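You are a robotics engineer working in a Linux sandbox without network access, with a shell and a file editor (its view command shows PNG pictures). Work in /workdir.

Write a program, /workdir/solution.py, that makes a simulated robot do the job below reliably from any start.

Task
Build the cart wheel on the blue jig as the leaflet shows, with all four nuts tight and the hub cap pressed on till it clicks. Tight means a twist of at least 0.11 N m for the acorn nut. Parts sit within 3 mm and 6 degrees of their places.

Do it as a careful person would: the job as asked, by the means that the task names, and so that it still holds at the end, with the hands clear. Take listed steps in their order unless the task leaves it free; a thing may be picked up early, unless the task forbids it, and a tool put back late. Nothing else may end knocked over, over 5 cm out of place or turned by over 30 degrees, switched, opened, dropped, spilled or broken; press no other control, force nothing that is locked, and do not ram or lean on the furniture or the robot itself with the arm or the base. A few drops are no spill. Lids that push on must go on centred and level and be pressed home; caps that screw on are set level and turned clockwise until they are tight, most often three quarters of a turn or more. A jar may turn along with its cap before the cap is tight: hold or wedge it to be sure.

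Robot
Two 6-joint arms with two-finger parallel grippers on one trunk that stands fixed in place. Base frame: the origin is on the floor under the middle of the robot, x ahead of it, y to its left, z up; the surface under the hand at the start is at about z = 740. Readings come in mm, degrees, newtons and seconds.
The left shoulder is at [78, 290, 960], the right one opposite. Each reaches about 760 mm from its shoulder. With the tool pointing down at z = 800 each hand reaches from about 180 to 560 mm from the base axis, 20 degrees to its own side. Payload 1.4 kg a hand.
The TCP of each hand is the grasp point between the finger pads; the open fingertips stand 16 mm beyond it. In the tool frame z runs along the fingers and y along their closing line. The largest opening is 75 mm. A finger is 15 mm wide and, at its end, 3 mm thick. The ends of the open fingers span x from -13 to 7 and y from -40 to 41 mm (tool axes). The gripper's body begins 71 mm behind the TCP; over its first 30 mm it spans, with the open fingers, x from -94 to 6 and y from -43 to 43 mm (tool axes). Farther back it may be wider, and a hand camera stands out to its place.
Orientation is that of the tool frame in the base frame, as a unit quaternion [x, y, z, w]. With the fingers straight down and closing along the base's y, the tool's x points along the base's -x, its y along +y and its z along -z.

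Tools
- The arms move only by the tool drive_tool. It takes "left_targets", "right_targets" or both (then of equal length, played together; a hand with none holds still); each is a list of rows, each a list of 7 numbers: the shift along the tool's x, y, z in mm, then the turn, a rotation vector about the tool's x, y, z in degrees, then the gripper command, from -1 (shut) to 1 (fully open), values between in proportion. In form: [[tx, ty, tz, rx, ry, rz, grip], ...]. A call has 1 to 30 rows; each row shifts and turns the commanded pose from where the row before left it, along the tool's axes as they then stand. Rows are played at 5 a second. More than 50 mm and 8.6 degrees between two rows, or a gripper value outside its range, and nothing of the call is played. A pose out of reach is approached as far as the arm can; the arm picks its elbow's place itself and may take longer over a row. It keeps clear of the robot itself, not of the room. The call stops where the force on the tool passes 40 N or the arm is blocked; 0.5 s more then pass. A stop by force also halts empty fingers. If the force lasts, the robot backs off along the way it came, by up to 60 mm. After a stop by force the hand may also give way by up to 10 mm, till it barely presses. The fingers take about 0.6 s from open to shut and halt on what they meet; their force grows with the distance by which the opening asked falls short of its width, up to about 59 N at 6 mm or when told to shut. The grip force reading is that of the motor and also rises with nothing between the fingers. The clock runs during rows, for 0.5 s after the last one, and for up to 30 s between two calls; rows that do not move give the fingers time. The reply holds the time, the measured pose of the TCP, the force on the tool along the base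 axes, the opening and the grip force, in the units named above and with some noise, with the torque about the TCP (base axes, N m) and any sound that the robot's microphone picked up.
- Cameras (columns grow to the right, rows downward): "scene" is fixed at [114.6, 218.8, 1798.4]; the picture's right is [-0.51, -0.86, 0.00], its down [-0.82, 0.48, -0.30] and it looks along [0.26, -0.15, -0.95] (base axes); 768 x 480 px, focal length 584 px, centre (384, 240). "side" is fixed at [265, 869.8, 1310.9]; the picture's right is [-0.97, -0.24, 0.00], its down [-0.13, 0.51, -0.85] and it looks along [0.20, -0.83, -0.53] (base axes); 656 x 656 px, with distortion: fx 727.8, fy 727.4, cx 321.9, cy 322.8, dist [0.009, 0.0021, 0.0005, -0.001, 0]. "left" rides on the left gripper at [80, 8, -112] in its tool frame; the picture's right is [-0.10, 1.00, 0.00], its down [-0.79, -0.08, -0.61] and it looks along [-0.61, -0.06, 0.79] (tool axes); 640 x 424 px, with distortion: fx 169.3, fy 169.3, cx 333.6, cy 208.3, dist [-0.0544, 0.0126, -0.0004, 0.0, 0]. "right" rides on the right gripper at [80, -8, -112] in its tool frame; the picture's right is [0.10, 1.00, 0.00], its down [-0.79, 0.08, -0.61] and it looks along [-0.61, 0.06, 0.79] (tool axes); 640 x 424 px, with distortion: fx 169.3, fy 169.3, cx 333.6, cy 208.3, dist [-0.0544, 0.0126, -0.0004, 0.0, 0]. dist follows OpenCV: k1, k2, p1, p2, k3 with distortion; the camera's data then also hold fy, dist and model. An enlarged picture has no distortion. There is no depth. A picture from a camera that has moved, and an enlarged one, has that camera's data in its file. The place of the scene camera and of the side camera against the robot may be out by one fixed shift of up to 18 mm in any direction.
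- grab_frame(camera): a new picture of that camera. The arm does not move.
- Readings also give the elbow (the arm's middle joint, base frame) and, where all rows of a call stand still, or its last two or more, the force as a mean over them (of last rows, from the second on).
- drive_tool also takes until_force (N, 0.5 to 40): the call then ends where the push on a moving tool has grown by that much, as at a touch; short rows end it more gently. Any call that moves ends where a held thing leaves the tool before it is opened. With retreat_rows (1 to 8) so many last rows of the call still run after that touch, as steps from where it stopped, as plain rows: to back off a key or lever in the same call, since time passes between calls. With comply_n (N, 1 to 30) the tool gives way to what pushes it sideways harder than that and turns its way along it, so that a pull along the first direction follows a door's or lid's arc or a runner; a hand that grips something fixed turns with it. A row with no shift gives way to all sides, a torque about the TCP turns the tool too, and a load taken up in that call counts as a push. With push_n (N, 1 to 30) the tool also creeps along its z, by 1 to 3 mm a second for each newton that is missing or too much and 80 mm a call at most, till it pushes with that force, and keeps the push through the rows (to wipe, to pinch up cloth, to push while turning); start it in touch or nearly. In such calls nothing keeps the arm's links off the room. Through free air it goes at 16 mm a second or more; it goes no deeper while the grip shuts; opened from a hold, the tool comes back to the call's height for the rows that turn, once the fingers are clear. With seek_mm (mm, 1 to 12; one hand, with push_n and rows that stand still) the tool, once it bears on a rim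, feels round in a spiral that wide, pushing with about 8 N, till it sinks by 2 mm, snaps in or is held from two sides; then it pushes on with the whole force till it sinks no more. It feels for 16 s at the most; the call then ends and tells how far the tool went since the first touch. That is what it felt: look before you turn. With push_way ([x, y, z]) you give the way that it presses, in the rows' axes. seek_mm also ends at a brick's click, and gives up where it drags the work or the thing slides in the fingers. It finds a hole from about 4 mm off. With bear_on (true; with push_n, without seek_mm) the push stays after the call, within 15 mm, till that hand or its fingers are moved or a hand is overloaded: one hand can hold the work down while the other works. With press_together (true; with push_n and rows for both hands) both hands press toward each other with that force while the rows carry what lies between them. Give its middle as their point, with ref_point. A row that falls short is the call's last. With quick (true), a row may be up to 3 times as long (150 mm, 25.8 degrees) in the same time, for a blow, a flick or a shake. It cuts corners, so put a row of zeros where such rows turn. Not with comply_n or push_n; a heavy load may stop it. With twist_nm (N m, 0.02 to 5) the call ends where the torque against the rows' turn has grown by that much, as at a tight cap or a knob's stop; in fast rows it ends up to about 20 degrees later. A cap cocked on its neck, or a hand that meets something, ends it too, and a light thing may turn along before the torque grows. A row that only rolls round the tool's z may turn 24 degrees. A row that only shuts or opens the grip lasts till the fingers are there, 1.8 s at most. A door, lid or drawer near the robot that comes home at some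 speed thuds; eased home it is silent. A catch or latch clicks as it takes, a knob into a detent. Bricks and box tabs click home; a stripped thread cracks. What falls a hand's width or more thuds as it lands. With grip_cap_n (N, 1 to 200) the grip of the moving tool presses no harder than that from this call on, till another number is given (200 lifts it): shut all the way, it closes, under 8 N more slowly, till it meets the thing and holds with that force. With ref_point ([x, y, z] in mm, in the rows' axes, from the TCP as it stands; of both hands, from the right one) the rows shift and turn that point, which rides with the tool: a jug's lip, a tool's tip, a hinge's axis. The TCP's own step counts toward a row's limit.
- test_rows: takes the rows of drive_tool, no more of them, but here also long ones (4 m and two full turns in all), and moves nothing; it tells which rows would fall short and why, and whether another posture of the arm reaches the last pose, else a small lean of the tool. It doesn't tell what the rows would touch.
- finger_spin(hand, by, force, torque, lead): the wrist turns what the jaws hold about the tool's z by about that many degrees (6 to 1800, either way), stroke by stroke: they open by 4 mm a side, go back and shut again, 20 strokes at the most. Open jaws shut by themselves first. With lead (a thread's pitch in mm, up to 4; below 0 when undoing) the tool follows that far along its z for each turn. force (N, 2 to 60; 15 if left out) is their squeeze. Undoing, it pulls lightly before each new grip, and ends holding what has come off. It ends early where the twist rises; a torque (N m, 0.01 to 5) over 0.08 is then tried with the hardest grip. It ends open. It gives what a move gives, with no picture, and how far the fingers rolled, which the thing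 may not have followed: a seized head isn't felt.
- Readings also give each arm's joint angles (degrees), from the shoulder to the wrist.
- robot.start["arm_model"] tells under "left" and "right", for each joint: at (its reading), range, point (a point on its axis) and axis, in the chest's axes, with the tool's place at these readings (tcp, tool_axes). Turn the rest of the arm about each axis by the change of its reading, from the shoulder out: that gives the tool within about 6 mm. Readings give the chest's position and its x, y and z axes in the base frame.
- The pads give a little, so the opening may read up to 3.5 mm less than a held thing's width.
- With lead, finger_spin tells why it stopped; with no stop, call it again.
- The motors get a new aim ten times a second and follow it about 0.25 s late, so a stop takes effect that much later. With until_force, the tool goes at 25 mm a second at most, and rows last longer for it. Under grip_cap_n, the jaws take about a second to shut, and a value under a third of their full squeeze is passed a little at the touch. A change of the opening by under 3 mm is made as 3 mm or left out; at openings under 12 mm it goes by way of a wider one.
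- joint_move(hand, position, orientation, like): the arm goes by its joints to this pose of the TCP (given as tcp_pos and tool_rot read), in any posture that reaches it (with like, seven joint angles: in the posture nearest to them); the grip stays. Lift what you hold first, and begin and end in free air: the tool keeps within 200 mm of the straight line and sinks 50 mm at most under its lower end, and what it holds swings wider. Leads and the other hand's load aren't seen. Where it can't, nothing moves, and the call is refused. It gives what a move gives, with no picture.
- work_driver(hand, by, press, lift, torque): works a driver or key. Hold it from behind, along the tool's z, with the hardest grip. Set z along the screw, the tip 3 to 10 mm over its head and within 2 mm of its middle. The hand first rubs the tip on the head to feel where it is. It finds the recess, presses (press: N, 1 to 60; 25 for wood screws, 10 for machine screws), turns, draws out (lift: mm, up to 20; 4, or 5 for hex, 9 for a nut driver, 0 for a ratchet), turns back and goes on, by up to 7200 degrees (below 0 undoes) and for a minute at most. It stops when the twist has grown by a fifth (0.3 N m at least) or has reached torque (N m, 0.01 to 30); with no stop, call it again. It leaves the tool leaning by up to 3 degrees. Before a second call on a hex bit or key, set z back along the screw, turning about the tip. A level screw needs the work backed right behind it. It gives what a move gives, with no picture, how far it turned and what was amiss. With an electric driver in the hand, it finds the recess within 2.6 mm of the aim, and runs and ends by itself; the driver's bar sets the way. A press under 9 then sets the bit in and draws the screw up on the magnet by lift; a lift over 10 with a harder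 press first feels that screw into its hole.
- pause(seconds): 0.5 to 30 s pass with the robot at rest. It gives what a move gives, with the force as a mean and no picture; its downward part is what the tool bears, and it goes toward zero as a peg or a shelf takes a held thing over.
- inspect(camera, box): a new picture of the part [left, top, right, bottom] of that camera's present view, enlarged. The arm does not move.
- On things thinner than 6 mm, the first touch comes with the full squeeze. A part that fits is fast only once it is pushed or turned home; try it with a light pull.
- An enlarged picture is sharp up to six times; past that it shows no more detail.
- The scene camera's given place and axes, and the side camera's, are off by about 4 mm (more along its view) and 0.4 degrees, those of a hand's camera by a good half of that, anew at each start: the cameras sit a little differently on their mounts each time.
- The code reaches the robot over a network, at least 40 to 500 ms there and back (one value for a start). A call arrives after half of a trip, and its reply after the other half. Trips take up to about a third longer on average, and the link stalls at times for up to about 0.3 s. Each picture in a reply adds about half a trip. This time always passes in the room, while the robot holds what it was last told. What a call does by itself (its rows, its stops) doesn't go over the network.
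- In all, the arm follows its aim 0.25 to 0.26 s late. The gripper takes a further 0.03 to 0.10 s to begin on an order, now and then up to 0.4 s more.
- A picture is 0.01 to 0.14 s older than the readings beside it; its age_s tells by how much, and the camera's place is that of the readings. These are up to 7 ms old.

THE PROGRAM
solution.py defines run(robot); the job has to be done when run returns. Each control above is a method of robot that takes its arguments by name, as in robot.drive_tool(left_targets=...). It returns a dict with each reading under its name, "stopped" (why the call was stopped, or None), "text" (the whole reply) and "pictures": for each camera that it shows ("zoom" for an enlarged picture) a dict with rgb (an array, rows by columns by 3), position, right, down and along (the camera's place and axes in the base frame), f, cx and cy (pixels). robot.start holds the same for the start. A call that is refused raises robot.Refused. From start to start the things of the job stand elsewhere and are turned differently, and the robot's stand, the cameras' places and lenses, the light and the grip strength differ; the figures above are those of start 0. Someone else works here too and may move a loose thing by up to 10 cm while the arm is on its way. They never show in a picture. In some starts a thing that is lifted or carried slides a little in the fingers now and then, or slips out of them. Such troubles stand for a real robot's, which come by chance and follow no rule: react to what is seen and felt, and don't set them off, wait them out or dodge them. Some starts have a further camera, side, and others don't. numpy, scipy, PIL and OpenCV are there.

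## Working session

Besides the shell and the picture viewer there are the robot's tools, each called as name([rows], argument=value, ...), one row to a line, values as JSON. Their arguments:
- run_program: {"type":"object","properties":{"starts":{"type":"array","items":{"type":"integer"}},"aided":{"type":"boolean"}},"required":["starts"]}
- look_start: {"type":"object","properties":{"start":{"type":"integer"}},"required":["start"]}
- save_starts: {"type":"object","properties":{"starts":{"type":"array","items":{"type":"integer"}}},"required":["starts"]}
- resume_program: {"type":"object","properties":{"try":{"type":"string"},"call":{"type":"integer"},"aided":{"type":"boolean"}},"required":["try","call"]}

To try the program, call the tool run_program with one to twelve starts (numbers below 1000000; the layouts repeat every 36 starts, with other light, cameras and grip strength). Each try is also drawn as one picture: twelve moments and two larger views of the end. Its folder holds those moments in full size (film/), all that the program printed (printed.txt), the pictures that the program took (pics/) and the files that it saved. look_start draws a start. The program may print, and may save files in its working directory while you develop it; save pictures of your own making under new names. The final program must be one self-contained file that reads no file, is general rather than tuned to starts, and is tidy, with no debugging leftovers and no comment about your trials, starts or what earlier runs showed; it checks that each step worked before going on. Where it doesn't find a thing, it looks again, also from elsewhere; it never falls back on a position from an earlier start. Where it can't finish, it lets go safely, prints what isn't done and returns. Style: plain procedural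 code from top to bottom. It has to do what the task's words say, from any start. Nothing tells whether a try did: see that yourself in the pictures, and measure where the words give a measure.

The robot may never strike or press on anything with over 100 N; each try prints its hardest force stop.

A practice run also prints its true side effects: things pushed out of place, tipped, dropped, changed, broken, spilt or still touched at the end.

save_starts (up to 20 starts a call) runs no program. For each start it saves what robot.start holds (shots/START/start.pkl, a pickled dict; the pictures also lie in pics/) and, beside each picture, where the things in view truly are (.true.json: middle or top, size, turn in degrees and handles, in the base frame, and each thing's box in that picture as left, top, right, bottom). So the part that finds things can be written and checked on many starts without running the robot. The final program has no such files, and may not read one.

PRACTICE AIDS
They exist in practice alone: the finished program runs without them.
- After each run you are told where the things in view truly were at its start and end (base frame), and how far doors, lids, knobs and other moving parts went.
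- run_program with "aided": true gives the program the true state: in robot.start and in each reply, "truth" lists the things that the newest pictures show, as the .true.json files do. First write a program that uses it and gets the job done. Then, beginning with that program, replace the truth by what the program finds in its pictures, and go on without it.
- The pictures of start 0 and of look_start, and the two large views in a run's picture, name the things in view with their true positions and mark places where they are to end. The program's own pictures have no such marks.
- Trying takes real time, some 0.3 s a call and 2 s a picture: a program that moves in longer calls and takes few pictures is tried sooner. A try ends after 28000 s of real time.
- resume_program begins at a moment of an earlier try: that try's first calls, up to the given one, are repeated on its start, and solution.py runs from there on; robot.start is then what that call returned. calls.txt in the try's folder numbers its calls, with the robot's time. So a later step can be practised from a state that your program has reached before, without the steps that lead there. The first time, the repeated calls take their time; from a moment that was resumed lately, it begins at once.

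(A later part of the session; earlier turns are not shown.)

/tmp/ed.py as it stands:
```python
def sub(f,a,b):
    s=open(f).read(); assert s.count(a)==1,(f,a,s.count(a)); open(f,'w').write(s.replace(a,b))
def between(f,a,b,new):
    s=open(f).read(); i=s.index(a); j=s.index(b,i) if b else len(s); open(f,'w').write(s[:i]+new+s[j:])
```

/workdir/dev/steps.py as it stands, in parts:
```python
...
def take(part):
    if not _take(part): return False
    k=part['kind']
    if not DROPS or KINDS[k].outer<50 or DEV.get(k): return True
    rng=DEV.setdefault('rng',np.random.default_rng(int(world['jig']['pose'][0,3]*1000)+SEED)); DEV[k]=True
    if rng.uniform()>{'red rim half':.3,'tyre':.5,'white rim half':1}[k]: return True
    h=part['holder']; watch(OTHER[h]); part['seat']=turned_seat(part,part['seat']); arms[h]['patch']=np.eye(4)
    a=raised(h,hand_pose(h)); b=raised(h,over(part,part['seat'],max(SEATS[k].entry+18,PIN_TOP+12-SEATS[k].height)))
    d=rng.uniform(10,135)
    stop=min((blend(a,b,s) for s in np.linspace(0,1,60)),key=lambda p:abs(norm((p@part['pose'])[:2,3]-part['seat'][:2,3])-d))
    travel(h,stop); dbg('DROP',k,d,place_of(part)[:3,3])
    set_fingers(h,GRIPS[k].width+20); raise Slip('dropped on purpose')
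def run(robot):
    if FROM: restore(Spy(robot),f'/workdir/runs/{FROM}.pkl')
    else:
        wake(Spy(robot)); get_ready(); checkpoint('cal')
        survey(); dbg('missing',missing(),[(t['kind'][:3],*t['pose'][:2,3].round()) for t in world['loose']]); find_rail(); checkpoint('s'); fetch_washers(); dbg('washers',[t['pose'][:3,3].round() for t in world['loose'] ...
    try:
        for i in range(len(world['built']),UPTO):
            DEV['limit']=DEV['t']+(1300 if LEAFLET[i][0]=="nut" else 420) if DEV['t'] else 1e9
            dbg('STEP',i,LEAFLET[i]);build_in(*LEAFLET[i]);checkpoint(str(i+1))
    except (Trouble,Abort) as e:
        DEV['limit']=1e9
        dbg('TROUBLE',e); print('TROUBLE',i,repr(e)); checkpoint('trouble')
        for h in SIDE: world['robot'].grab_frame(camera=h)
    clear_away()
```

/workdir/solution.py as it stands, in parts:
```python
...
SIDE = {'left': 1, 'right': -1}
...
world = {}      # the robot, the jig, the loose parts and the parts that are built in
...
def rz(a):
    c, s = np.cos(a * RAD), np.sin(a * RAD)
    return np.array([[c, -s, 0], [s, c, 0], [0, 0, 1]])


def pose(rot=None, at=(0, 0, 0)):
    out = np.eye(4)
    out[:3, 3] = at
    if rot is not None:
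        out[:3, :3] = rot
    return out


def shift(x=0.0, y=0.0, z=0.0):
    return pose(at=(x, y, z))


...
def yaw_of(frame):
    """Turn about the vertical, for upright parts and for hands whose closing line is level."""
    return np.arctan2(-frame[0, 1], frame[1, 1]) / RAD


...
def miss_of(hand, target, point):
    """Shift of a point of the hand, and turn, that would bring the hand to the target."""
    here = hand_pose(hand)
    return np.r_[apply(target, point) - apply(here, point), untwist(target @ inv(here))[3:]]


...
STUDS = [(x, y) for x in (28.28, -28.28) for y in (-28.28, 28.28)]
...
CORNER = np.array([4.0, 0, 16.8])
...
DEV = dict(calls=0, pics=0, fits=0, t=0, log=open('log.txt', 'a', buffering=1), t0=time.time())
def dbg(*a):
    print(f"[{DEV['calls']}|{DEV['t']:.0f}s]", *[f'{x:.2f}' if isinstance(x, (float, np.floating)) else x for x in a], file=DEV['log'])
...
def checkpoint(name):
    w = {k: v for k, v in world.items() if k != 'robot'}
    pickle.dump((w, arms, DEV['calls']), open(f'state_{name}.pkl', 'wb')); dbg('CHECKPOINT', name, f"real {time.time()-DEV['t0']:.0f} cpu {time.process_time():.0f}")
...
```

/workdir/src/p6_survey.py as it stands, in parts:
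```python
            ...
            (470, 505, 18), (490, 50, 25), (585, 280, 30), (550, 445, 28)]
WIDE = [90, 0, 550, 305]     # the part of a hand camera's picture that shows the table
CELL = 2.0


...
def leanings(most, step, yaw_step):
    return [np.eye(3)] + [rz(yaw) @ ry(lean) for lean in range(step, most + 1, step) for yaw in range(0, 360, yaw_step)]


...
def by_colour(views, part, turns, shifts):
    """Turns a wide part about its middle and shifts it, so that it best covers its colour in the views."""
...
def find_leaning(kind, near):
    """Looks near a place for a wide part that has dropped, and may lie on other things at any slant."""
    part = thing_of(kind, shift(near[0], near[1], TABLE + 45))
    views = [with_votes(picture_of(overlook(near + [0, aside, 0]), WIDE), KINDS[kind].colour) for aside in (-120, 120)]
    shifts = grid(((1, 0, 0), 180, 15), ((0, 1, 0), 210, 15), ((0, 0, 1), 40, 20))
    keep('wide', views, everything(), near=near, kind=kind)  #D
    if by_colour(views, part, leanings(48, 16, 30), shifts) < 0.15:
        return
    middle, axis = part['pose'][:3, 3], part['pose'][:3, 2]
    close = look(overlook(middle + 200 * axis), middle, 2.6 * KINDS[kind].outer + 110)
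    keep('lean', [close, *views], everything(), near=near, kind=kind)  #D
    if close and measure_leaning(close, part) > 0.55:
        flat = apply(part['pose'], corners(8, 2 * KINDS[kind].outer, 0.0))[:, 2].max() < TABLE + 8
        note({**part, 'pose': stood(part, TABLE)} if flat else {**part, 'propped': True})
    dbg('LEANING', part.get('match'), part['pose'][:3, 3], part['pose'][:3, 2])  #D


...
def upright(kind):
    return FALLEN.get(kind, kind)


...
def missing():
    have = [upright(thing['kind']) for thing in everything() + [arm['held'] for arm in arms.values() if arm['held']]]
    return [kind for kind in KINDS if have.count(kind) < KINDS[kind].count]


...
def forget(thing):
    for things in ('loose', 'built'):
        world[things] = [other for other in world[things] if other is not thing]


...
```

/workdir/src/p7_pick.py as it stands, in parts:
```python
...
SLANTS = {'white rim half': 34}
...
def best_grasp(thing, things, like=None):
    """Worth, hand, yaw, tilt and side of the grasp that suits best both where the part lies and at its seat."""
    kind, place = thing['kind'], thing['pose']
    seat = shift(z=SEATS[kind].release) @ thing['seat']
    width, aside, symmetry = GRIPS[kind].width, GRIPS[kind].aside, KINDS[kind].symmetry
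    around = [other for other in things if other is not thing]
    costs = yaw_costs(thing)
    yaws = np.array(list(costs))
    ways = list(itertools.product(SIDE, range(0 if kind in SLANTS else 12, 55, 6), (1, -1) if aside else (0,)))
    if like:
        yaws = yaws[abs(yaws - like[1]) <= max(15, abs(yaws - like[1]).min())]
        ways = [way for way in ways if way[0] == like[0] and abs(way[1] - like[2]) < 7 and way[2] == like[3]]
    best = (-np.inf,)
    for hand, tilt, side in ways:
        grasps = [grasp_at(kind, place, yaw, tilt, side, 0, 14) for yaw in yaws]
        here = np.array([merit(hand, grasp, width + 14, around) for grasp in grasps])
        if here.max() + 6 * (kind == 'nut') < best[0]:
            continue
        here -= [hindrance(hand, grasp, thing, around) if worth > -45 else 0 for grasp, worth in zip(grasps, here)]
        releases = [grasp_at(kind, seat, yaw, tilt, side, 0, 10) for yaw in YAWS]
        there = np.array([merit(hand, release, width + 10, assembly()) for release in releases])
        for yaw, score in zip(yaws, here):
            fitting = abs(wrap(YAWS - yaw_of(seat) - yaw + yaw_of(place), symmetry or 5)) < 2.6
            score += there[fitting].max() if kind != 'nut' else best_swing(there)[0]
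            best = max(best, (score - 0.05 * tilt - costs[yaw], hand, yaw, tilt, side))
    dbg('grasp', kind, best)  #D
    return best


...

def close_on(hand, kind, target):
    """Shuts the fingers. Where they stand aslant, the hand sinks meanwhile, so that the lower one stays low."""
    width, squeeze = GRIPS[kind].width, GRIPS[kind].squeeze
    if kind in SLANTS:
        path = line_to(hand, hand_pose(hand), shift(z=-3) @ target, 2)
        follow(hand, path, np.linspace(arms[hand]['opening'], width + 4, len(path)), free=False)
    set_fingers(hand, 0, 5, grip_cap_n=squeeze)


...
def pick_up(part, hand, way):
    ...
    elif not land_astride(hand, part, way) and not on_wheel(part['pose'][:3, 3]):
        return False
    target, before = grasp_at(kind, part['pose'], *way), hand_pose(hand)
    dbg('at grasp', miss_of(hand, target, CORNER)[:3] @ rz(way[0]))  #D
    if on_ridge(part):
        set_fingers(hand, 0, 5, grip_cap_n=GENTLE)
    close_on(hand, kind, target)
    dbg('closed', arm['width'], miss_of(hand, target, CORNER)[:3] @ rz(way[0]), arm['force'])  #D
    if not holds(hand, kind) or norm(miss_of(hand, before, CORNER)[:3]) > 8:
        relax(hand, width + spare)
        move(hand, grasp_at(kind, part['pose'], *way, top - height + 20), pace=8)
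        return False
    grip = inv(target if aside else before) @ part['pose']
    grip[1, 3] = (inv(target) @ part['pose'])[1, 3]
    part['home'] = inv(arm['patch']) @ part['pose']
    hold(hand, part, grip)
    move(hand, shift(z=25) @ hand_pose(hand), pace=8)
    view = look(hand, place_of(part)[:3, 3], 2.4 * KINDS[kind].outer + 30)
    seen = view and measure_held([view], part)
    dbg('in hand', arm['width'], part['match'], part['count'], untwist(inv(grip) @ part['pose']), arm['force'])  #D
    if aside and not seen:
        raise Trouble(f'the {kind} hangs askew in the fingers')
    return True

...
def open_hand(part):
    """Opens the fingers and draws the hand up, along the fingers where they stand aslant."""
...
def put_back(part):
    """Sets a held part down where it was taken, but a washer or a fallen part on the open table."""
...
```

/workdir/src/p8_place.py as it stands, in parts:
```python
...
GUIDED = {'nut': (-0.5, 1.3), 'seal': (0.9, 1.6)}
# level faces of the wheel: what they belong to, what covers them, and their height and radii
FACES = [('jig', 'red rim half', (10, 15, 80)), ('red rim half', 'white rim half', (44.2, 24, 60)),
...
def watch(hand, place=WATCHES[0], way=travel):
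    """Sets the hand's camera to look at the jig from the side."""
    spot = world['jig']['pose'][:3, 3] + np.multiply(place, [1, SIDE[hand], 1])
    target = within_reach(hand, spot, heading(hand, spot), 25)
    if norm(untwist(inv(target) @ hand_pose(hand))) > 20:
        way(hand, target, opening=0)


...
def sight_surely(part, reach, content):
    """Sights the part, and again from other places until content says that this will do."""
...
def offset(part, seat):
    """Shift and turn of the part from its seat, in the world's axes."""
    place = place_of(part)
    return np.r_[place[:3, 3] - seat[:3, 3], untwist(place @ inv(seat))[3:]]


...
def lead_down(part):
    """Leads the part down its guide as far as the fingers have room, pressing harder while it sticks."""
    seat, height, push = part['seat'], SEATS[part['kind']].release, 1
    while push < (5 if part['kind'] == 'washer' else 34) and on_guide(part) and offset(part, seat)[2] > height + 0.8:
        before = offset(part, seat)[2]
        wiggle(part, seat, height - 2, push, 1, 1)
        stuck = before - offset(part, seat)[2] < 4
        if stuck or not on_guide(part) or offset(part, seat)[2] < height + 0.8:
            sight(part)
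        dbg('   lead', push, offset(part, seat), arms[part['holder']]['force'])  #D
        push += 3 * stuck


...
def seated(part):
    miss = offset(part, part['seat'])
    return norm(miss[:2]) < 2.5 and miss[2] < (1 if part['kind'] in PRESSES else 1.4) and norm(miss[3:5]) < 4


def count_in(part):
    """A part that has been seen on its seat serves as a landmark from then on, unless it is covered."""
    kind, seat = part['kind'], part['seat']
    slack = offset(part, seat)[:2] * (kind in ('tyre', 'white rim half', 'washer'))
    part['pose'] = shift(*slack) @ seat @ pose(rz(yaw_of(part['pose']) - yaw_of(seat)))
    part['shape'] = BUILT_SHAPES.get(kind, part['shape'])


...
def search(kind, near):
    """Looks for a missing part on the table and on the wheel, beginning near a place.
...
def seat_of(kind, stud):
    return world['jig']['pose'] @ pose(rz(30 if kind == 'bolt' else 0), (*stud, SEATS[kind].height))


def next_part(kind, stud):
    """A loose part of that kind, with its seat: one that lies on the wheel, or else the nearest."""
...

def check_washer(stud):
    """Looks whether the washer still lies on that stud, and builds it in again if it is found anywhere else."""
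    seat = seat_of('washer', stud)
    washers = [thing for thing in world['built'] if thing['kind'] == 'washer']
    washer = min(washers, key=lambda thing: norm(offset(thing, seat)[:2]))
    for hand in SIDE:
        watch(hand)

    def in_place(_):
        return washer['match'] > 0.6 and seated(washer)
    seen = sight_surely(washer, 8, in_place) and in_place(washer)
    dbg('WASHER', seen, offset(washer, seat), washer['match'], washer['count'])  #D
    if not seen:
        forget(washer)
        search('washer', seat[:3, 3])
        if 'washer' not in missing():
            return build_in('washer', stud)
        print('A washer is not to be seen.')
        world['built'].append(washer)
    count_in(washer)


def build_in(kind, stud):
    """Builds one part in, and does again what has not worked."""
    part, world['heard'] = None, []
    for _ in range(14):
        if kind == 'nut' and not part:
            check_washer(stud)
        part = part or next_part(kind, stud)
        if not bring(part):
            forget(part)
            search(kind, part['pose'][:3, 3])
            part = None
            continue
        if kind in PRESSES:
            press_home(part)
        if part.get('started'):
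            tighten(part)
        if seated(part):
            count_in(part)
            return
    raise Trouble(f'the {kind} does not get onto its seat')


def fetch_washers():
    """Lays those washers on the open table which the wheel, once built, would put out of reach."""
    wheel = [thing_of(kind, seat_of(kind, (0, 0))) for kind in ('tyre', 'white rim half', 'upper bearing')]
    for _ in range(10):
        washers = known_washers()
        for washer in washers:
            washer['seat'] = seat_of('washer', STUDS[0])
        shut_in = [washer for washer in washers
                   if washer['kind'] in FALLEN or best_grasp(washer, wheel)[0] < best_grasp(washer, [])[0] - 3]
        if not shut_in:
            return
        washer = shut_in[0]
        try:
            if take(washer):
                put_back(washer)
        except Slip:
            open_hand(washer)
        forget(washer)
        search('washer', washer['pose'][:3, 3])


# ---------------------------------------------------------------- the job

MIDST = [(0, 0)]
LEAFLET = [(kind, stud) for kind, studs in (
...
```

View /workdir/v/a.png

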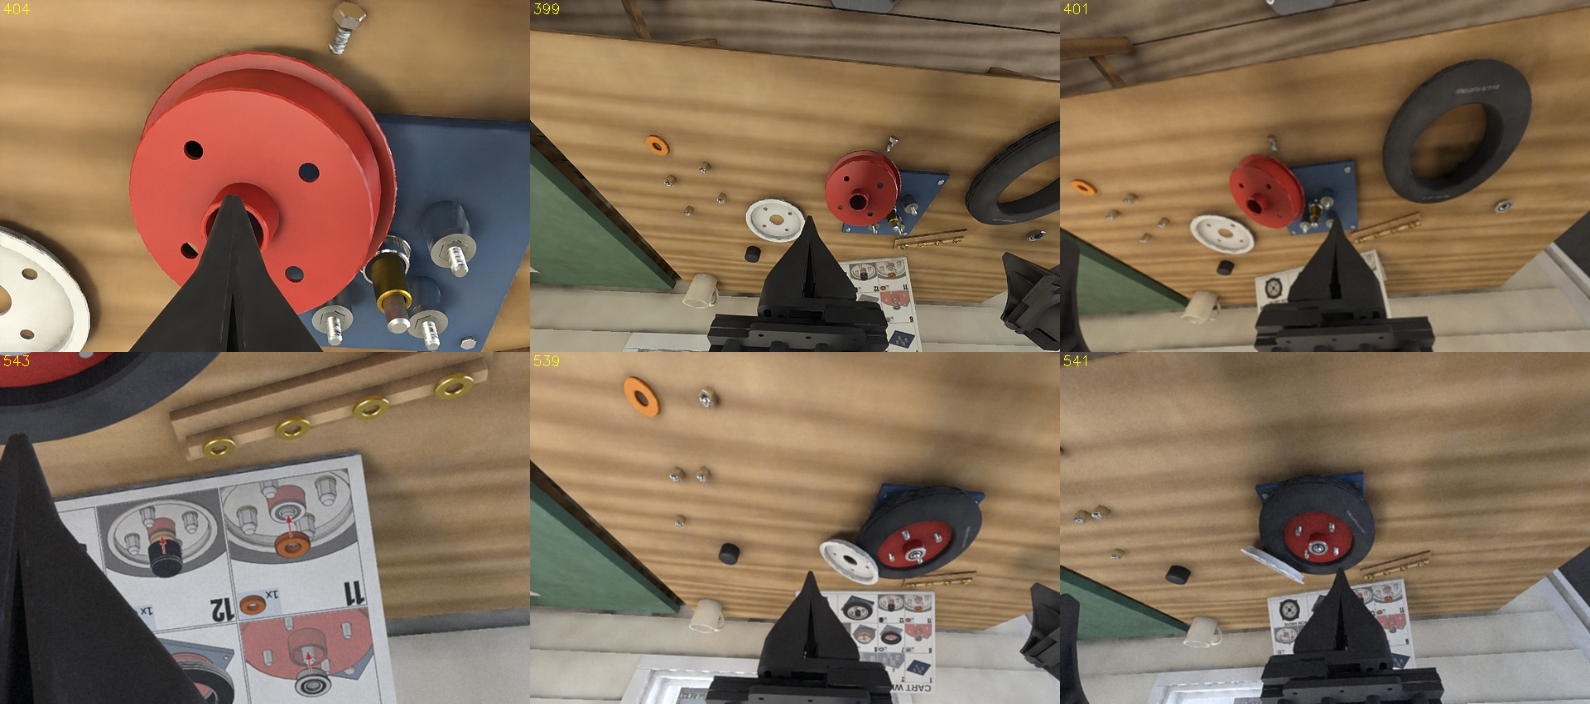

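```bash
cd /workdir; cp -r src /tmp/src_068; cat > /tmp/e3.py <<'E'
exec(open('/tmp/ed.py').read())
f='src/p6_survey.py'
sub(f,"""    if by_colour(views, part, leanings(48, 16, 30), shifts) < 0.15:""","""    if by_colour(views, part, leanings(48, 16, 30), shifts[near[0] + shifts[:, 0] < FARTHEST]) < 0.15:""")
sub(f,"WIDE = [90, 0, 550, 305]     # the part of a hand camera's picture that shows the table\n",
"WIDE = [90, 0, 550, 305]    # the part of a hand camera's picture that shows the table\nFARTHEST = 670              # how far ahead a wide part can be taken\n")
f='src/p7_pick.py'
sub(f,"""    close_on(hand, kind, target)
    dbg('closed'""","""    close_on(hand, kind, shift(z=5 * ('propped' in part)) @ target)
    dbg('closed'""")
sub(f,"norm(miss_of(hand, before, CORNER)[:3]) > 8:","norm(miss_of(hand, before, CORNER)[:3]) > (15 if kind in SLANTS else 8):")
sub(f,"    part['home'] = inv(arm['patch']) @ part['pose']\n","    part.setdefault('home', inv(arm['patch']) @ part['pose'])\n")
sub(f,"""    ways = list(itertools.product(SIDE, range(0 if kind in SLANTS else 12, 55, 6), (1, -1) if aside else (0,)))
""","""    tilts = range(0 if kind in SLANTS else 12, 55, 6)
    ways = list(itertools.product(thing.get('hands', SIDE), tilts, (1, -1) if aside else (0,)))
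""")
f='src/p8_place.py'
sub(f,"while push < (5 if part['kind'] == 'washer' else 34) and","while push < HARDEST.get(part['kind'], 34) and")
sub(f,"# level faces of the wheel","# the hardest push for parts that drop into place by themselves\nHARDEST = {'washer': 5, 'tyre': 8, 'white rim half': 8}\n# level faces of the wheel")
between(f,"def check_washer(","def build_in(",'''def set_aside(part):
    """Lays a loose part on the table, and looks where it has ended."""
    try:
        if take(part):
            put_back(part)
    except Slip:
        open_hand(part)
    forget(part)
    search(upright(part['kind']), part['pose'][:3, 3])


def check_built(kind, stud):
    """Looks whether the bolt or washer is still at that stud, and builds it in again if it is found anywhere else."""
    seat = seat_of(kind, stud)
    parts = [thing for thing in world['built'] if thing['kind'] == kind]
    part = min(parts, key=lambda thing: norm(offset(thing, seat)[:2]))
    for hand in SIDE:
        watch(hand)

    def in_place(_):
        return part['match'] > 0.6 and seated(part)
    seen = sight_surely(part, 8, in_place) and in_place(part)
    dbg('CHECKED', kind, seen, offset(part, seat), part['match'], part['count'])  #D
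    if not seen:
        forget(part)
        search(kind, seat[:3, 3])
        if kind not in missing():
            return build_in(kind, stud)
        print(f'A {kind} is not to be seen.')
        world['built'].append(part)
    count_in(part)


def check_bolts(dropped):
    """Makes sure of the bolts after the red half has dropped. If that lies on the jig, it is first laid back."""
    for _ in range(3):
        part = next_part(dropped['kind'], (0, 0))
        if 'propped' in part:
            part.update(hands=[dropped['hand']], home=pose(rz(yaw_of(part['pose'])), dropped['home'][:3, 3]))
            set_aside(part)
    for stud in STUDS:
        check_built('bolt', stud)


''')
sub(f,"            check_washer(stud)","            check_built('washer', stud)")
sub(f,"""            search(kind, part['pose'][:3, 3])
            part = None
""","""            search(kind, part['pose'][:3, 3])
            if kind == 'red rim half' and 'home' in part:
                check_bolts(part)
            part = None
""")
between(f,"        washer = shut_in[0]\n","\n\n# ---------------------------------------------------------------- the job","        set_aside(shut_in[0])\n")
f='dev/steps.py'
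sub(f,"""    if rng.uniform()>{'red rim half':.3,'tyre':.5,'white rim half':1}[k]: return True
""","""    if rng.uniform()>{'red rim half':.65,'tyre':0,'white rim half':1}[k]: return True
    DEV['stop']=True
""")
sub(f,"d=rng.uniform(10,135)","d=rng.uniform(25,95)")
sub(f,"checkpoint(str(i+1))\n","checkpoint(str(i+1))\n            if DEV.get('stop'): break\n")
sub(f,"else 420)","else 480 if i==6 else 260)")
E
python /tmp/e3.py; awk 'length>120 && !/  #D$/' src/p*.py; SEED=1 DROPS=wide ./st 10; python -m pyflakes solution.py 2>/dev/null | head; grep -n "def fetch_washers" -A16 src/p8_place.py
```

```text
610:def fetch_washers():
611-    """Lays those washers on the open table which the wheel, once built, would put out of reach."""
612-    wheel = [thing_of(kind, seat_of(kind, (0, 0))) for kind in ('tyre', 'white rim half', 'upper bearing')]
613-    for _ in range(10):
614-        washers = known_washers()
615-        for washer in washers:
616-            washer['seat'] = seat_of('washer', STUDS[0])
617-        shut_in = [washer for washer in washers
618-                   if washer['kind'] in FALLEN or best_grasp(washer, wheel)[0] < best_grasp(washer, [])[0] - 3]
619-        if not shut_in:
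620-            return
621-        set_aside(shut_in[0])
622-
623-
624-# ---------------------------------------------------------------- the job
625-
626-MIDST = [(0, 0)]
```

run_program(starts=[144,145,146,148,149,150,151,152])

```text
start 144: the program ran to its end; ended at 991 s after 500 calls; force stops 0; side effects: none; picture: runs/069_start144/film.png
truly, at the start (base frame, mm): 
truly, at the end (base frame, mm): 
dropped on purpose
TROUBLE 6 Abort()

start 145: the program crashed; ended at 941 s after 597 calls; force stops 0; side effects: none; picture: runs/069_start145/film.png
truly, at the start (base frame, mm): red rim half middle [421.0, -203.0, 766.0], turned -92.0 degrees; white rim half middle [633.0, -236.0, 748.0], turned -94.0 degrees; ribbed cart tire middle [442.0, 274.0, 761.0], turned -95.0 degrees; flanged bearing middle [349.0, 461.0, 746.0], turned -104.0 degrees; flanged bearing middle [537.0, 448.0, 746.0], turned -11.0 degrees; brass spacer middle [615.0, 463.0, 754.0], turned -91.0 degrees; orange dust seal middle [404.0, -345.0, 744.0], turned -88.0 degrees; rim bolt middle [397.0, 26.0, 751.0], turned -107.0 degrees; yellow zinc washer middle [624.0, 265.0, 758.0], turned -83.0 degrees; rim bolt middle [351.0, 27.0, 751.0], turned -72.0 degrees; yellow zinc washer middle [628.0, 223.0, 758.0], turned -83.0 degrees; rim bolt middle [381.0, 97.0, 751.0], turned -79.0 degrees; yellow zinc washer middle [633.0, 181.0, 758.0], turned -83.0 degrees; rim bolt middle [486.0, -96.0, 751.0], turned -93.0 degrees; yellow zinc washer middle [638.0, 140.0, 758.0], turned -83.0 degrees; acorn nut middle [457.0, -306.0, 751.0], turned -21.0 degrees
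truly, at the end (base frame, mm): red rim half middle [510.0, 25.0, 779.0], turned -90.0 degrees; white rim half middle [633.0, -236.0, 748.0], turned -94.0 degrees; ribbed cart tire middle [442.0, 274.0, 761.0], turned -95.0 degrees; flanged bearing middle [510.0, 25.0, 760.0], turned -177.0 degrees; flanged bearing middle [537.0, 448.0, 746.0], turned -11.0 degrees; brass spacer middle [510.0, 25.0, 780.0], turned -143.0 degrees; orange dust seal middle [356.0, -323.0, 744.0], turned -88.0 degrees; rim bolt middle [481.0, -4.0, 788.0], turned 90.0 degrees; yellow zinc washer middle [624.0, 265.0, 758.0], turned -83.0 degrees; rim bolt middle [538.0, -4.0, 788.0], turned -90.0 degrees; yellow zinc washer middle [628.0, 223.0, 758.0], turned -83.0 degrees; rim bolt middle [538.0, 53.0, 788.0], turned -90.0 degrees; yellow zinc washer middle [633.0, 181.0, 758.0], turned -83.0 degrees; rim bolt middle [481.0, 53.0, 788.0], turned -90.0 degrees; yellow zinc washer middle [638.0, 140.0, 758.0], turned -83.0 degrees; acorn nut middle [457.0, -306.0, 751.0], turned -21.0 degrees
dropped on purpose
Traceback (most recent call last):
  File "solution.py", line 2675, in run
    clear_away()
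    ~~~~~~~~~~^^
  File "solution.py", line 2572, in clear_away
    park(hand)
    ~~~~^^^^^^
  File "solution.py", line 891, in park
    travel(hand, pose(pointing(0, 8), (330, 380 * SIDE[hand], TABLE + 190)))
    ~~~~~~^^^^^^^^^^^^^^^^^^^^^^^^^^^^^^^^^^^^^^^^^^^^^^^^^^^^^^^^^^^^^^^^^^
  File "solution.py", line 885, in travel
    move(hand, *(stops[1:] or [target]), opening=opening)
    ~~~~^^^^^^^^^^^^^^^^^^^^^^^^^^^^^^^^^^^^^^^^^^^^^^^^^
  File "solution.py", line 320, in move
    follow(hand, path + path[-1:], opening, free=free)
    ~~~~~~^^^^^^^^^^^^^^^^^^^^^^^^^^^^^^^^^^^^^^^^^^^^
  File "solution.py", line 300, in follow
    send(hand, aims, opening, **options)
    ~~~~^^^^^^^^^^^^^^^^^^^^^^^^^^^^^^^^
  File "solution.py", line 2642, in send
    try: _send(hand,aims,opening,**o)
         ~~~~~^^^^^^^^^^^^^^^^^^^^^^^
  File "solution.py", line 246, in send
    reply = world['robot'].drive_tool(**{hand + '_targets': rows[first:first + 30]}, **options)
  File "solution.py", line 2605, in call
    if DEV['t'] > DEV.get('limit', 1e9): DEV['limit'] = 1e9; raise Abort()
                                                             ^^^^^^^^^^^^^
<run_path>.Abort

start 146: the program ran to its end; ended at 707 s after 458 calls; force stops 0; side effects: none; picture: runs/069_start146/film.png
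truly, at the start (base frame, mm): 
truly, at the end (base frame, mm): 
dropped on purpose

start 148: the program ran to its end; ended at 608 s after 452 calls; force stops 0; side effects: none; picture: runs/069_start148/film.png
truly, at the start (base frame, mm): red rim half middle [383.0, -230.0, 766.0], turned -94.0 degrees; white rim half middle [573.0, -222.0, 748.0], turned -99.0 degrees; ribbed cart tire middle [418.0, 259.0, 761.0], turned -92.0 degrees; flanged bearing middle [351.0, 417.0, 746.0], turned -76.0 degrees; flanged bearing middle [567.0, 429.0, 746.0], turned -24.0 degrees; brass spacer middle [489.0, 406.0, 754.0], turned -116.0 degrees; orange dust seal middle [414.0, -413.0, 744.0], turned -79.0 degrees; rim bolt middle [461.0, 122.0, 751.0], turned -112.0 degrees; yellow zinc washer middle [592.0, 236.0, 758.0], turned -73.0 degrees; rim bolt middle [317.0, 71.0, 751.0], turned -93.0 degrees; yellow zinc washer middle [605.0, 195.0, 758.0], turned -73.0 degrees; rim bolt middle [395.0, -74.0, 751.0], turned -93.0 degrees; yellow zinc washer middle [617.0, 155.0, 758.0], turned -73.0 degrees; rim bolt middle [384.0, -127.0, 751.0], turned -63.0 degrees; yellow zinc washer middle [630.0, 115.0, 758.0], turned -73.0 degrees; acorn nut middle [446.0, -344.0, 751.0], turned -15.0 degrees
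truly, at the end (base frame, mm): red rim half middle [509.0, 24.0, 778.0], turned 0.0 degrees; white rim half middle [581.0, -228.0, 748.0], turned -98.0 degrees; ribbed cart tire middle [418.0, 259.0, 761.0], turned -92.0 degrees; flanged bearing middle [510.0, 25.0, 760.0], turned -150.0 degrees; flanged bearing middle [567.0, 429.0, 746.0], turned -24.0 degrees; brass spacer middle [510.0, 25.0, 780.0], turned -165.0 degrees; orange dust seal middle [414.0, -413.0, 744.0], turned -79.0 degrees; rim bolt middle [481.0, 53.0, 788.0], turned -90.0 degrees; yellow zinc washer middle [592.0, 236.0, 758.0], turned -73.0 degrees; rim bolt middle [538.0, -4.0, 788.0], turned -90.0 degrees; yellow zinc washer middle [605.0, 195.0, 758.0], turned -73.0 degrees; rim bolt middle [481.0, -4.0, 788.0], turned -90.0 degrees; yellow zinc washer middle [617.0, 155.0, 758.0], turned -73.0 degrees; rim bolt middle [538.0, 53.0, 788.0], turned -30.0 degrees; yellow zinc washer middle [630.0, 115.0, 758.0], turned -73.0 degrees; acorn nut middle [446.0, -344.0, 751.0], turned -15.0 degrees
dropped on purpose

start 149: the program ran to its end; ended at 704 s after 536 calls; force stops 0; side effects: none; picture: runs/069_start149/film.png
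truly, at the start (base frame, mm): red rim half middle [414.0, -186.0, 766.0], turned -81.0 degrees; white rim half middle [599.0, -214.0, 748.0], turned -105.0 degrees; ribbed cart tire middle [434.0, 271.0, 761.0], turned -82.0 degrees; flanged bearing middle [392.0, 484.0, 746.0], turned -81.0 degrees; flanged bearing middle [513.0, 457.0, 746.0], turned -36.0 degrees; brass spacer middle [629.0, 364.0, 754.0], turned -100.0 degrees; orange dust seal middle [342.0, -356.0, 744.0], turned -112.0 degrees; rim bolt middle [404.0, 11.0, 751.0], turned -96.0 degrees; yellow zinc washer middle [639.0, 239.0, 758.0], turned -85.0 degrees; rim bolt middle [344.0, 42.0, 751.0], turned -65.0 degrees; yellow zinc washer middle [643.0, 197.0, 758.0], turned -85.0 degrees; rim bolt middle [343.0, -22.0, 751.0], turned -117.0 degrees; yellow zinc washer middle [646.0, 155.0, 758.0], turned -85.0 degrees; rim bolt middle [387.0, -24.0, 751.0], turned -96.0 degrees; yellow zinc washer middle [649.0, 113.0, 758.0], turned -85.0 degrees; acorn nut middle [477.0, -297.0, 751.0], turned -4.0 degrees
truly, at the end (base frame, mm): red rim half middle [509.0, 25.0, 778.0], turned -90.0 degrees; white rim half middle [509.0, 25.0, 793.0], turned -89.0 degrees; ribbed cart tire middle [509.0, 25.0, 776.0], turned -82.0 degrees; flanged bearing middle [510.0, 25.0, 760.0], turned -154.0 degrees; flanged bearing middle [510.0, 25.0, 801.0], turned -85.0 degrees; brass spacer middle [510.0, 25.0, 780.0], turned -132.0 degrees; orange dust seal middle [342.0, -356.0, 744.0], turned -112.0 degrees; rim bolt middle [481.0, 53.0, 788.0], turned -90.0 degrees; yellow zinc washer middle [639.0, 239.0, 758.0], turned -85.0 degrees; rim bolt middle [538.0, 53.0, 788.0], turned -30.0 degrees; yellow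 zinc washer middle [643.0, 197.0, 758.0], turned -85.0 degrees; rim bolt middle [538.0, -4.0, 788.0], turned -90.0 degrees; yellow zinc washer middle [646.0, 155.0, 758.0], turned -85.0 degrees; rim bolt middle [481.0, -4.0, 788.0], turned -90.0 degrees; yellow zinc washer middle [649.0, 113.0, 758.0], turned -85.0 degrees; acorn nut middle [477.0, -297.0, 751.0], turned -4.0 degrees
dropped on purpose

start 150: the program ran to its end; ended at 581 s after 400 calls; force stops 0; side effects: none; picture: runs/069_start150/film.png
truly, at the start (base frame, mm): red rim half middle [407.0, -187.0, 766.0], turned -73.0 degrees; white rim half middle [648.0, -208.0, 748.0], turned -112.0 degrees; ribbed cart tire middle [431.0, 273.0, 761.0], turned -99.0 degrees; flanged bearing middle [377.0, 431.0, 746.0], turned -90.0 degrees; flanged bearing middle [438.0, 477.0, 746.0], turned 15.0 degrees; brass spacer middle [494.0, 466.0, 754.0], turned -65.0 degrees; orange dust seal middle [364.0, -321.0, 744.0], turned -61.0 degrees; rim bolt middle [393.0, 111.0, 751.0], turned -90.0 degrees; yellow zinc washer middle [638.0, 225.0, 758.0], turned -90.0 degrees; rim bolt middle [327.0, 34.0, 751.0], turned -66.0 degrees; yellow zinc washer middle [638.0, 183.0, 758.0], turned -90.0 degrees; rim bolt middle [391.0, -75.0, 751.0], turned -78.0 degrees; yellow zinc washer middle [638.0, 141.0, 758.0], turned -90.0 degrees; rim bolt middle [415.0, 69.0, 751.0], turned -83.0 degrees; yellow zinc washer middle [638.0, 99.0, 758.0], turned -90.0 degrees; acorn nut middle [428.0, -350.0, 751.0], turned 8.0 degrees
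truly, at the end (base frame, mm): red rim half middle [510.0, 25.0, 778.0], turned 0.0 degrees; white rim half middle [648.0, -208.0, 748.0], turned -112.0 degrees; ribbed cart tire middle [431.0, 273.0, 761.0], turned -99.0 degrees; flanged bearing middle [510.0, 25.0, 760.0], turned -152.0 degrees; flanged bearing middle [438.0, 477.0, 746.0], turned 15.0 degrees; brass spacer middle [510.0, 25.0, 780.0], turned -115.0 degrees; orange dust seal middle [364.0, -321.0, 744.0], turned -61.0 degrees; rim bolt middle [481.0, -3.0, 788.0], turned -90.0 degrees; yellow zinc washer middle [638.0, 225.0, 758.0], turned -90.0 degrees; rim bolt middle [538.0, -3.0, 788.0], turned -90.0 degrees; yellow zinc washer middle [638.0, 183.0, 758.0], turned -90.0 degrees; rim bolt middle [538.0, 53.0, 788.0], turned -90.0 degrees; yellow zinc washer middle [638.0, 141.0, 758.0], turned -90.0 degrees; rim bolt middle [482.0, 53.0, 788.0], turned -90.0 degrees; yellow zinc washer middle [638.0, 99.0, 758.0], turned -90.0 degrees; acorn nut middle [428.0, -350.0, 751.0], turned 8.0 degrees
dropped on purpose

start 151: the program ran to its end; ended at 996 s after 601 calls; force stops 0; side effects: none; picture: runs/069_start151/film.png
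truly, at the start (base frame, mm): red rim half middle [413.0, -191.0, 766.0], turned -97.0 degrees; white rim half middle [588.0, -178.0, 748.0], turned -98.0 degrees; ribbed cart tire middle [426.0, 261.0, 761.0], turned -80.0 degrees; flanged bearing middle [322.0, 460.0, 746.0], turned -90.0 degrees; flanged bearing middle [415.0, 448.0, 746.0], turned -26.0 degrees; brass spacer middle [633.0, 437.0, 754.0], turned -96.0 degrees; orange dust seal middle [369.0, -380.0, 744.0], turned -61.0 degrees; rim bolt middle [339.0, 105.0, 751.0], turned -103.0 degrees; yellow zinc washer middle [636.0, 335.0, 758.0], turned -86.0 degrees; rim bolt middle [421.0, 115.0, 751.0], turned -105.0 degrees; yellow zinc washer middle [639.0, 293.0, 758.0], turned -86.0 degrees; rim bolt middle [334.0, 71.0, 751.0], turned -127.0 degrees; yellow zinc washer middle [642.0, 251.0, 758.0], turned -86.0 degrees; rim bolt middle [337.0, -86.0, 751.0], turned -118.0 degrees; yellow zinc washer middle [645.0, 209.0, 758.0], turned -86.0 degrees; acorn nut middle [323.0, -333.0, 751.0], turned -20.0 degrees
truly, at the end (base frame, mm): red rim half middle [411.0, -191.0, 766.0], turned -129.0 degrees; white rim half middle [589.0, -180.0, 748.0], turned -99.0 degrees; ribbed cart tire middle [426.0, 261.0, 761.0], turned -80.0 degrees; flanged bearing middle [510.0, 25.0, 760.0], turned -170.0 degrees; flanged bearing middle [415.0, 448.0, 746.0], turned -26.0 degrees; brass spacer middle [510.0, 25.0, 780.0], turned -138.0 degrees; orange dust seal middle [369.0, -380.0, 744.0], turned -61.0 degrees; rim bolt middle [538.0, -3.0, 788.0], turned -149.0 degrees; yellow zinc washer middle [636.0, 335.0, 758.0], turned -86.0 degrees; rim bolt middle [482.0, -3.0, 788.0], turned -150.0 degrees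; yellow zinc washer middle [639.0, 293.0, 758.0], turned -86.0 degrees; rim bolt middle [356.0, -544.0, 745.0], turned -118.0 degrees; yellow zinc washer middle [642.0, 251.0, 758.0], turned -86.0 degrees; rim bolt middle [538.0, 53.0, 788.0], turned -151.0 degrees; yellow zinc washer middle [645.0, 209.0, 758.0], turned -86.0 degrees; acorn nut middle [323.0, -333.0, 751.0], turned -20.0 degrees
dropped on purpose
TROUBLE 6 Abort()

start 152: the program ran to its end; ended at 904 s after 523 calls; force stops 0; side effects: none; picture: runs/069_start152/film.png
truly, at the start (base frame, mm): 
truly, at the end (base frame, mm): 
dropped on purpose
TROUBLE 6 Abort()
```

```bash
cd /workdir; for s in 144 151 152 145; do echo == $s; W=150 ./lg 069_start$s | grep -E "DROP|LEANING|CHECKED|ASIDE|PUT BACK|grasp|RESTS" | tail -25; done
```

```text
== 144
[236|370s] grasp lower bearing ((-6.917320549708175), 'left', (25), 24, 0)
[241|377s] at grasp [0.7 -0.96 0.19]
[285|437s] RESTS lower bearing [0.19 -0.09 0.59 0.25 -0.13 -1.15] 0.83
[285|437s] grasp spacer ((-4.6525664816967645), 'left', (25), 36, 0)
[287|445s] grasp spacer ((-4.666331480785317), 'left', (20), 36, 0)
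[297|458s] at grasp [0.54 0.17 -0.34]
[327|498s] RESTS spacer [0.26 -0.27 -0.1 0.09 0.29 -0.] 0.87
[327|498s] grasp red rim half ((-2.3778419672033024), 'right', (50), 24, 0)
[329|504s] grasp red rim half ((-2.371236352759454), 'right', (50), 24, 0)
[338|516s] at grasp [1.33 0.65 -0.11]
[343|528s] DROP red rim half 25.51 [488.8 9.62 843.77]
[352|542s] LEANING 0.95 [498.55 -10.44 766.11] [0.01 -0.34 0.94]
[352|542s] grasp red rim half ((-3.3515053085614444), 'right', (20), 30, 0)
[354|562s] grasp red rim half ((-3.529676770775743), 'right', (10), 30, 0)
[364|576s] at grasp [0.56 0.45 -0.74]
[379|605s] LEANING 0.87 [390.95 -198.45 738.33] [0. 0.01 1.]
[383|631s] CHECKED bolt True [-0.46 0.16 0. 0.04 0.34 -0.49] 0.88 61
[394|641s] CHECKED bolt False [0. 0. 0. 0. 0. -60.94] 0.33 60
[446|810s] grasp fallen bolt ((-14.849343744893204), 'right', (89.86333933516289), 12, 0)
[453|848s] grasp fallen bolt ((-14.36387140346442), 'right', (52.50339101345119), 12, 0)
[456|858s] grasp fallen bolt ((-14.378350901382102), 'right', (53.47572384004127), 12, 0)
[463|877s] at grasp [0.51 -0.32 0.33]
[468|887s] ASIDE [470.09 -445.47 747.2 -77.89 -74.49 -66.53] 30 -39.59 [-18.34 48.28 86.63 45.81 78.25 -103.39]
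[489|951s] grasp fallen bolt ((-6.829498446096918), 'right', (-91.64721816587573), 48, 0)
[491|962s] grasp fallen bolt ((-7.025987760441491), 'right', (-92.40726168292856), 48, 0)
== 151
[393|552s] LEANING 0.96 [444.02 -119.87 744.67] [0.01 -0.09 1.]
[393|552s] grasp red rim half ((-2.0676739300454594), 'right', (10), 30, 0)
[395|572s] grasp red rim half ((-2.0779133384217765), 'right', (10), 30, 0)
[403|583s] at grasp [0.26 -0.14 0.47]
[418|610s] LEANING 0.96 [392.88 -191.52 737.95] [0.01 0.01 1.]
[422|636s] CHECKED bolt True [-0. -0.3 0. -0.74 -0.29 -59.27] 0.84 63
[424|636s] CHECKED bolt True [-0.11 0.1 -0.01 0.04 0.28 -59.99] 0.86 65
[435|647s] CHECKED bolt False [0. 0. 0. 0. 0. -59.8] 0.12 51
[448|674s] grasp fallen bolt ((-14.687291140437425), 'left', (-36.32157072409291), 12, 0)
[450|679s] grasp fallen bolt ((-14.686120548429876), 'left', (-34.8267410614265), 12, 0)
[459|698s] at grasp [0.33 -0.11 -0.08]
[464|706s] ASIDE [508.14 389.52 747.2 -52.82 -88.21 -45.11] 30 -34.76 [-13.63 52.77 77.44 48.33 100.94 102.32]
[489|763s] grasp fallen bolt ((-7.030114777503072), 'left', (-61.206635472798354), 48, 0)
[491|777s] grasp fallen bolt ((-7.058217121883906), 'left', (-61.16229719101119), 48, 0)
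[501|801s] at grasp [0.48 1.06 -0.52]
[506|811s] ASIDE [343.02 470.5 740.75 6.34 -3.58 120.94] 30 -3.77 [-56.14 54.88 98.08 47.51 48.64 52.89]
[517|838s] grasp bolt ((-2.138976743216671), 'left', (10), 18, 0)
[519|846s] grasp bolt ((-2.2354110251526027), 'left', (5), 18, 0)
[525|855s] at grasp [0.3 0.51 0.02]
[549|887s] RESTS bolt [-0.15 0.21 0.09 0. 0.15 -0.27] 0.82
[561|900s] CHECKED bolt False [0. 0. 0. 0. 0. 0.76] 0.17 50
[574|927s] grasp fallen bolt ((-7.814912650386572), 'right', (-13.258416736396583), 48, 0)
[577|938s] grasp fallen bolt ((-9.22490792213394), 'right', (-13.582719288850598), 54, 0)
[585|960s] at grasp [0.67 -0.11 0.08]
[590|969s] ASIDE [361.15 -493.47 740. 0. 0. 57.28] 30 -1.80 [-8.94 60.85 84.41 57.2 130.16 -54.6]
== 152
[180|229s] at grasp [-0.28 -0.2 -0.27]
[204|256s] RESTS bolt [-0.09 0.16 0.01 -0.18 0.29 0.49] 0.89
[204|256s] grasp bolt ((-3.312656357858827), 'left', (-90), 18, 0)
[206|262s] grasp bolt ((-3.6742790627249353), 'left', (-85), 18, 0)
[211|268s] at grasp [0.58 0.12 -0.26]
[239|296s] RESTS bolt [-0.08 0.14 0.02 0.12 -0.29 0.39] 0.85
[239|296s] grasp lower bearing ((-7.349674424571583), 'left', (30), 24, 0)
[241|303s] grasp lower bearing ((-7.318111392627645), 'left', (30), 24, 0)
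[252|314s] at grasp [-0.56 0.86 0.62]
[297|364s] RESTS lower bearing [0.3 0.36 0.39 0.27 -0.15 0.35] 0.87
[297|364s] grasp spacer ((-4.606537299945065), 'left', (20), 36, 0)
[299|371s] grasp spacer ((-4.586863475166877), 'left', (20), 36, 0)
[304|376s] at grasp [-0.39 -0.06 -0.22]
[330|408s] RESTS spacer [-0.27 0.44 -0.13 0.76 0.03 -0.34] 0.85
[330|408s] grasp red rim half ((-2.3077939595717467), 'right', (20), 30, 0)
[332|412s] grasp red rim half ((-2.296821122150416), 'right', (20), 30, 0)
[337|419s] at grasp [-0.09 0.88 -0.45]
[342|430s] DROP red rim half 62.56 [484.28 -43.69 844.8]
[351|442s] LEANING 0.98 [490.76 -127.49 744.86] [0. -0.09 1.]
[351|442s] grasp red rim half ((-2.2606768931793626), 'right', (25), 30, 0)
[353|467s] grasp red rim half ((-2.2566944484680747), 'right', (25), 30, 0)
[363|478s] at grasp [0.69 -0.2 -1.14]
[378|504s] LEANING 0.94 [405.67 -217.82 737.62] [0.01 0.01 1.]
[391|535s] CHECKED bolt False [0. 0. 0. 0. 0. -58.58] 0.16 47
[425|615s] grasp fallen bolt ((-14.857807962633087), 'right', (88.67978591052906), 12, 0)
== 145
[373|496s] grasp red rim half ((-2.245108163278763), 'right', (35), 30, 0)
[376|521s] grasp red rim half ((-2.2531756991678704), 'right', (35), 30, 0)
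[383|529s] at grasp [-0.34 0.7 -0.07]
[398|556s] LEANING 0.95 [409.5 -213.18 738.38] [0. 0. 1.]
[402|579s] CHECKED bolt True [-0.25 0.09 -0. -0.26 0.39 -59.68] 0.90 63
[404|579s] CHECKED bolt True [-0.02 0.14 -0. 0.08 0.17 -59.55] 0.81 65
[415|588s] CHECKED bolt False [0. 0. 0. 0. 0. -0.05] 0.12 49
[421|597s] grasp fallen bolt ((-35.97446086466596), 'right', (0.5888956600379629), 54, 0)
[427|620s] grasp fallen bolt ((-31.743801272722795), 'right', (6.831962246688761), 48, 0)
[429|628s] grasp fallen bolt ((-36.25087397532307), 'right', (-1.2950565654395518), 54, 0)
[442|652s] at grasp [-1. -3.12 -6.8]
[447|661s] ASIDE [475.91 -405.02 747.2 -24.68 -96.7 -21.08] 30 -25.68 [-27.96 48.64 96.34 33.83 35.45 -83.97]
[486|769s] grasp fallen bolt ((-5.069396990941051), 'right', (-33.58345277559249), 48, 0)
[488|780s] grasp fallen bolt ((-5.075839616785782), 'right', (-33.7294303288669), 48, 0)
[500|805s] at grasp [-0.04 -0.44 -0.07]
[505|813s] ASIDE [409.12 -415.99 740.75 -5.67 -4.09 -108.27] 30 -3.87 [-38.45 59.29 86.65 54.33 48.26 62.09]
[515|838s] grasp bolt ((-2.011017685236439), 'right', (-15), 24, 0)
[517|844s] grasp bolt ((-2.4533650950176535), 'right', (-20), 24, 0)
[525|854s] at grasp [1.2 0.27 -0.17]
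[554|887s] RESTS bolt [-0.15 -0.05 0.03 -0.18 0.3 1.39] 0.83
[557|891s] CHECKED bolt True [0.19 0.16 0.02 0.07 0.32 -60.88] 0.90 59
[557|891s] grasp red rim half ((-2.1923564537217777), 'right', (30), 30, 0)
[559|896s] grasp red rim half ((-2.183032625409592), 'right', (30), 30, 0)
[565|904s] at grasp [-0.78 0.35 -0.43]
[596|937s] RESTS red rim half [-0.1 -0.14 0.15 -0.11 0.08 -0.5] 0.95
```

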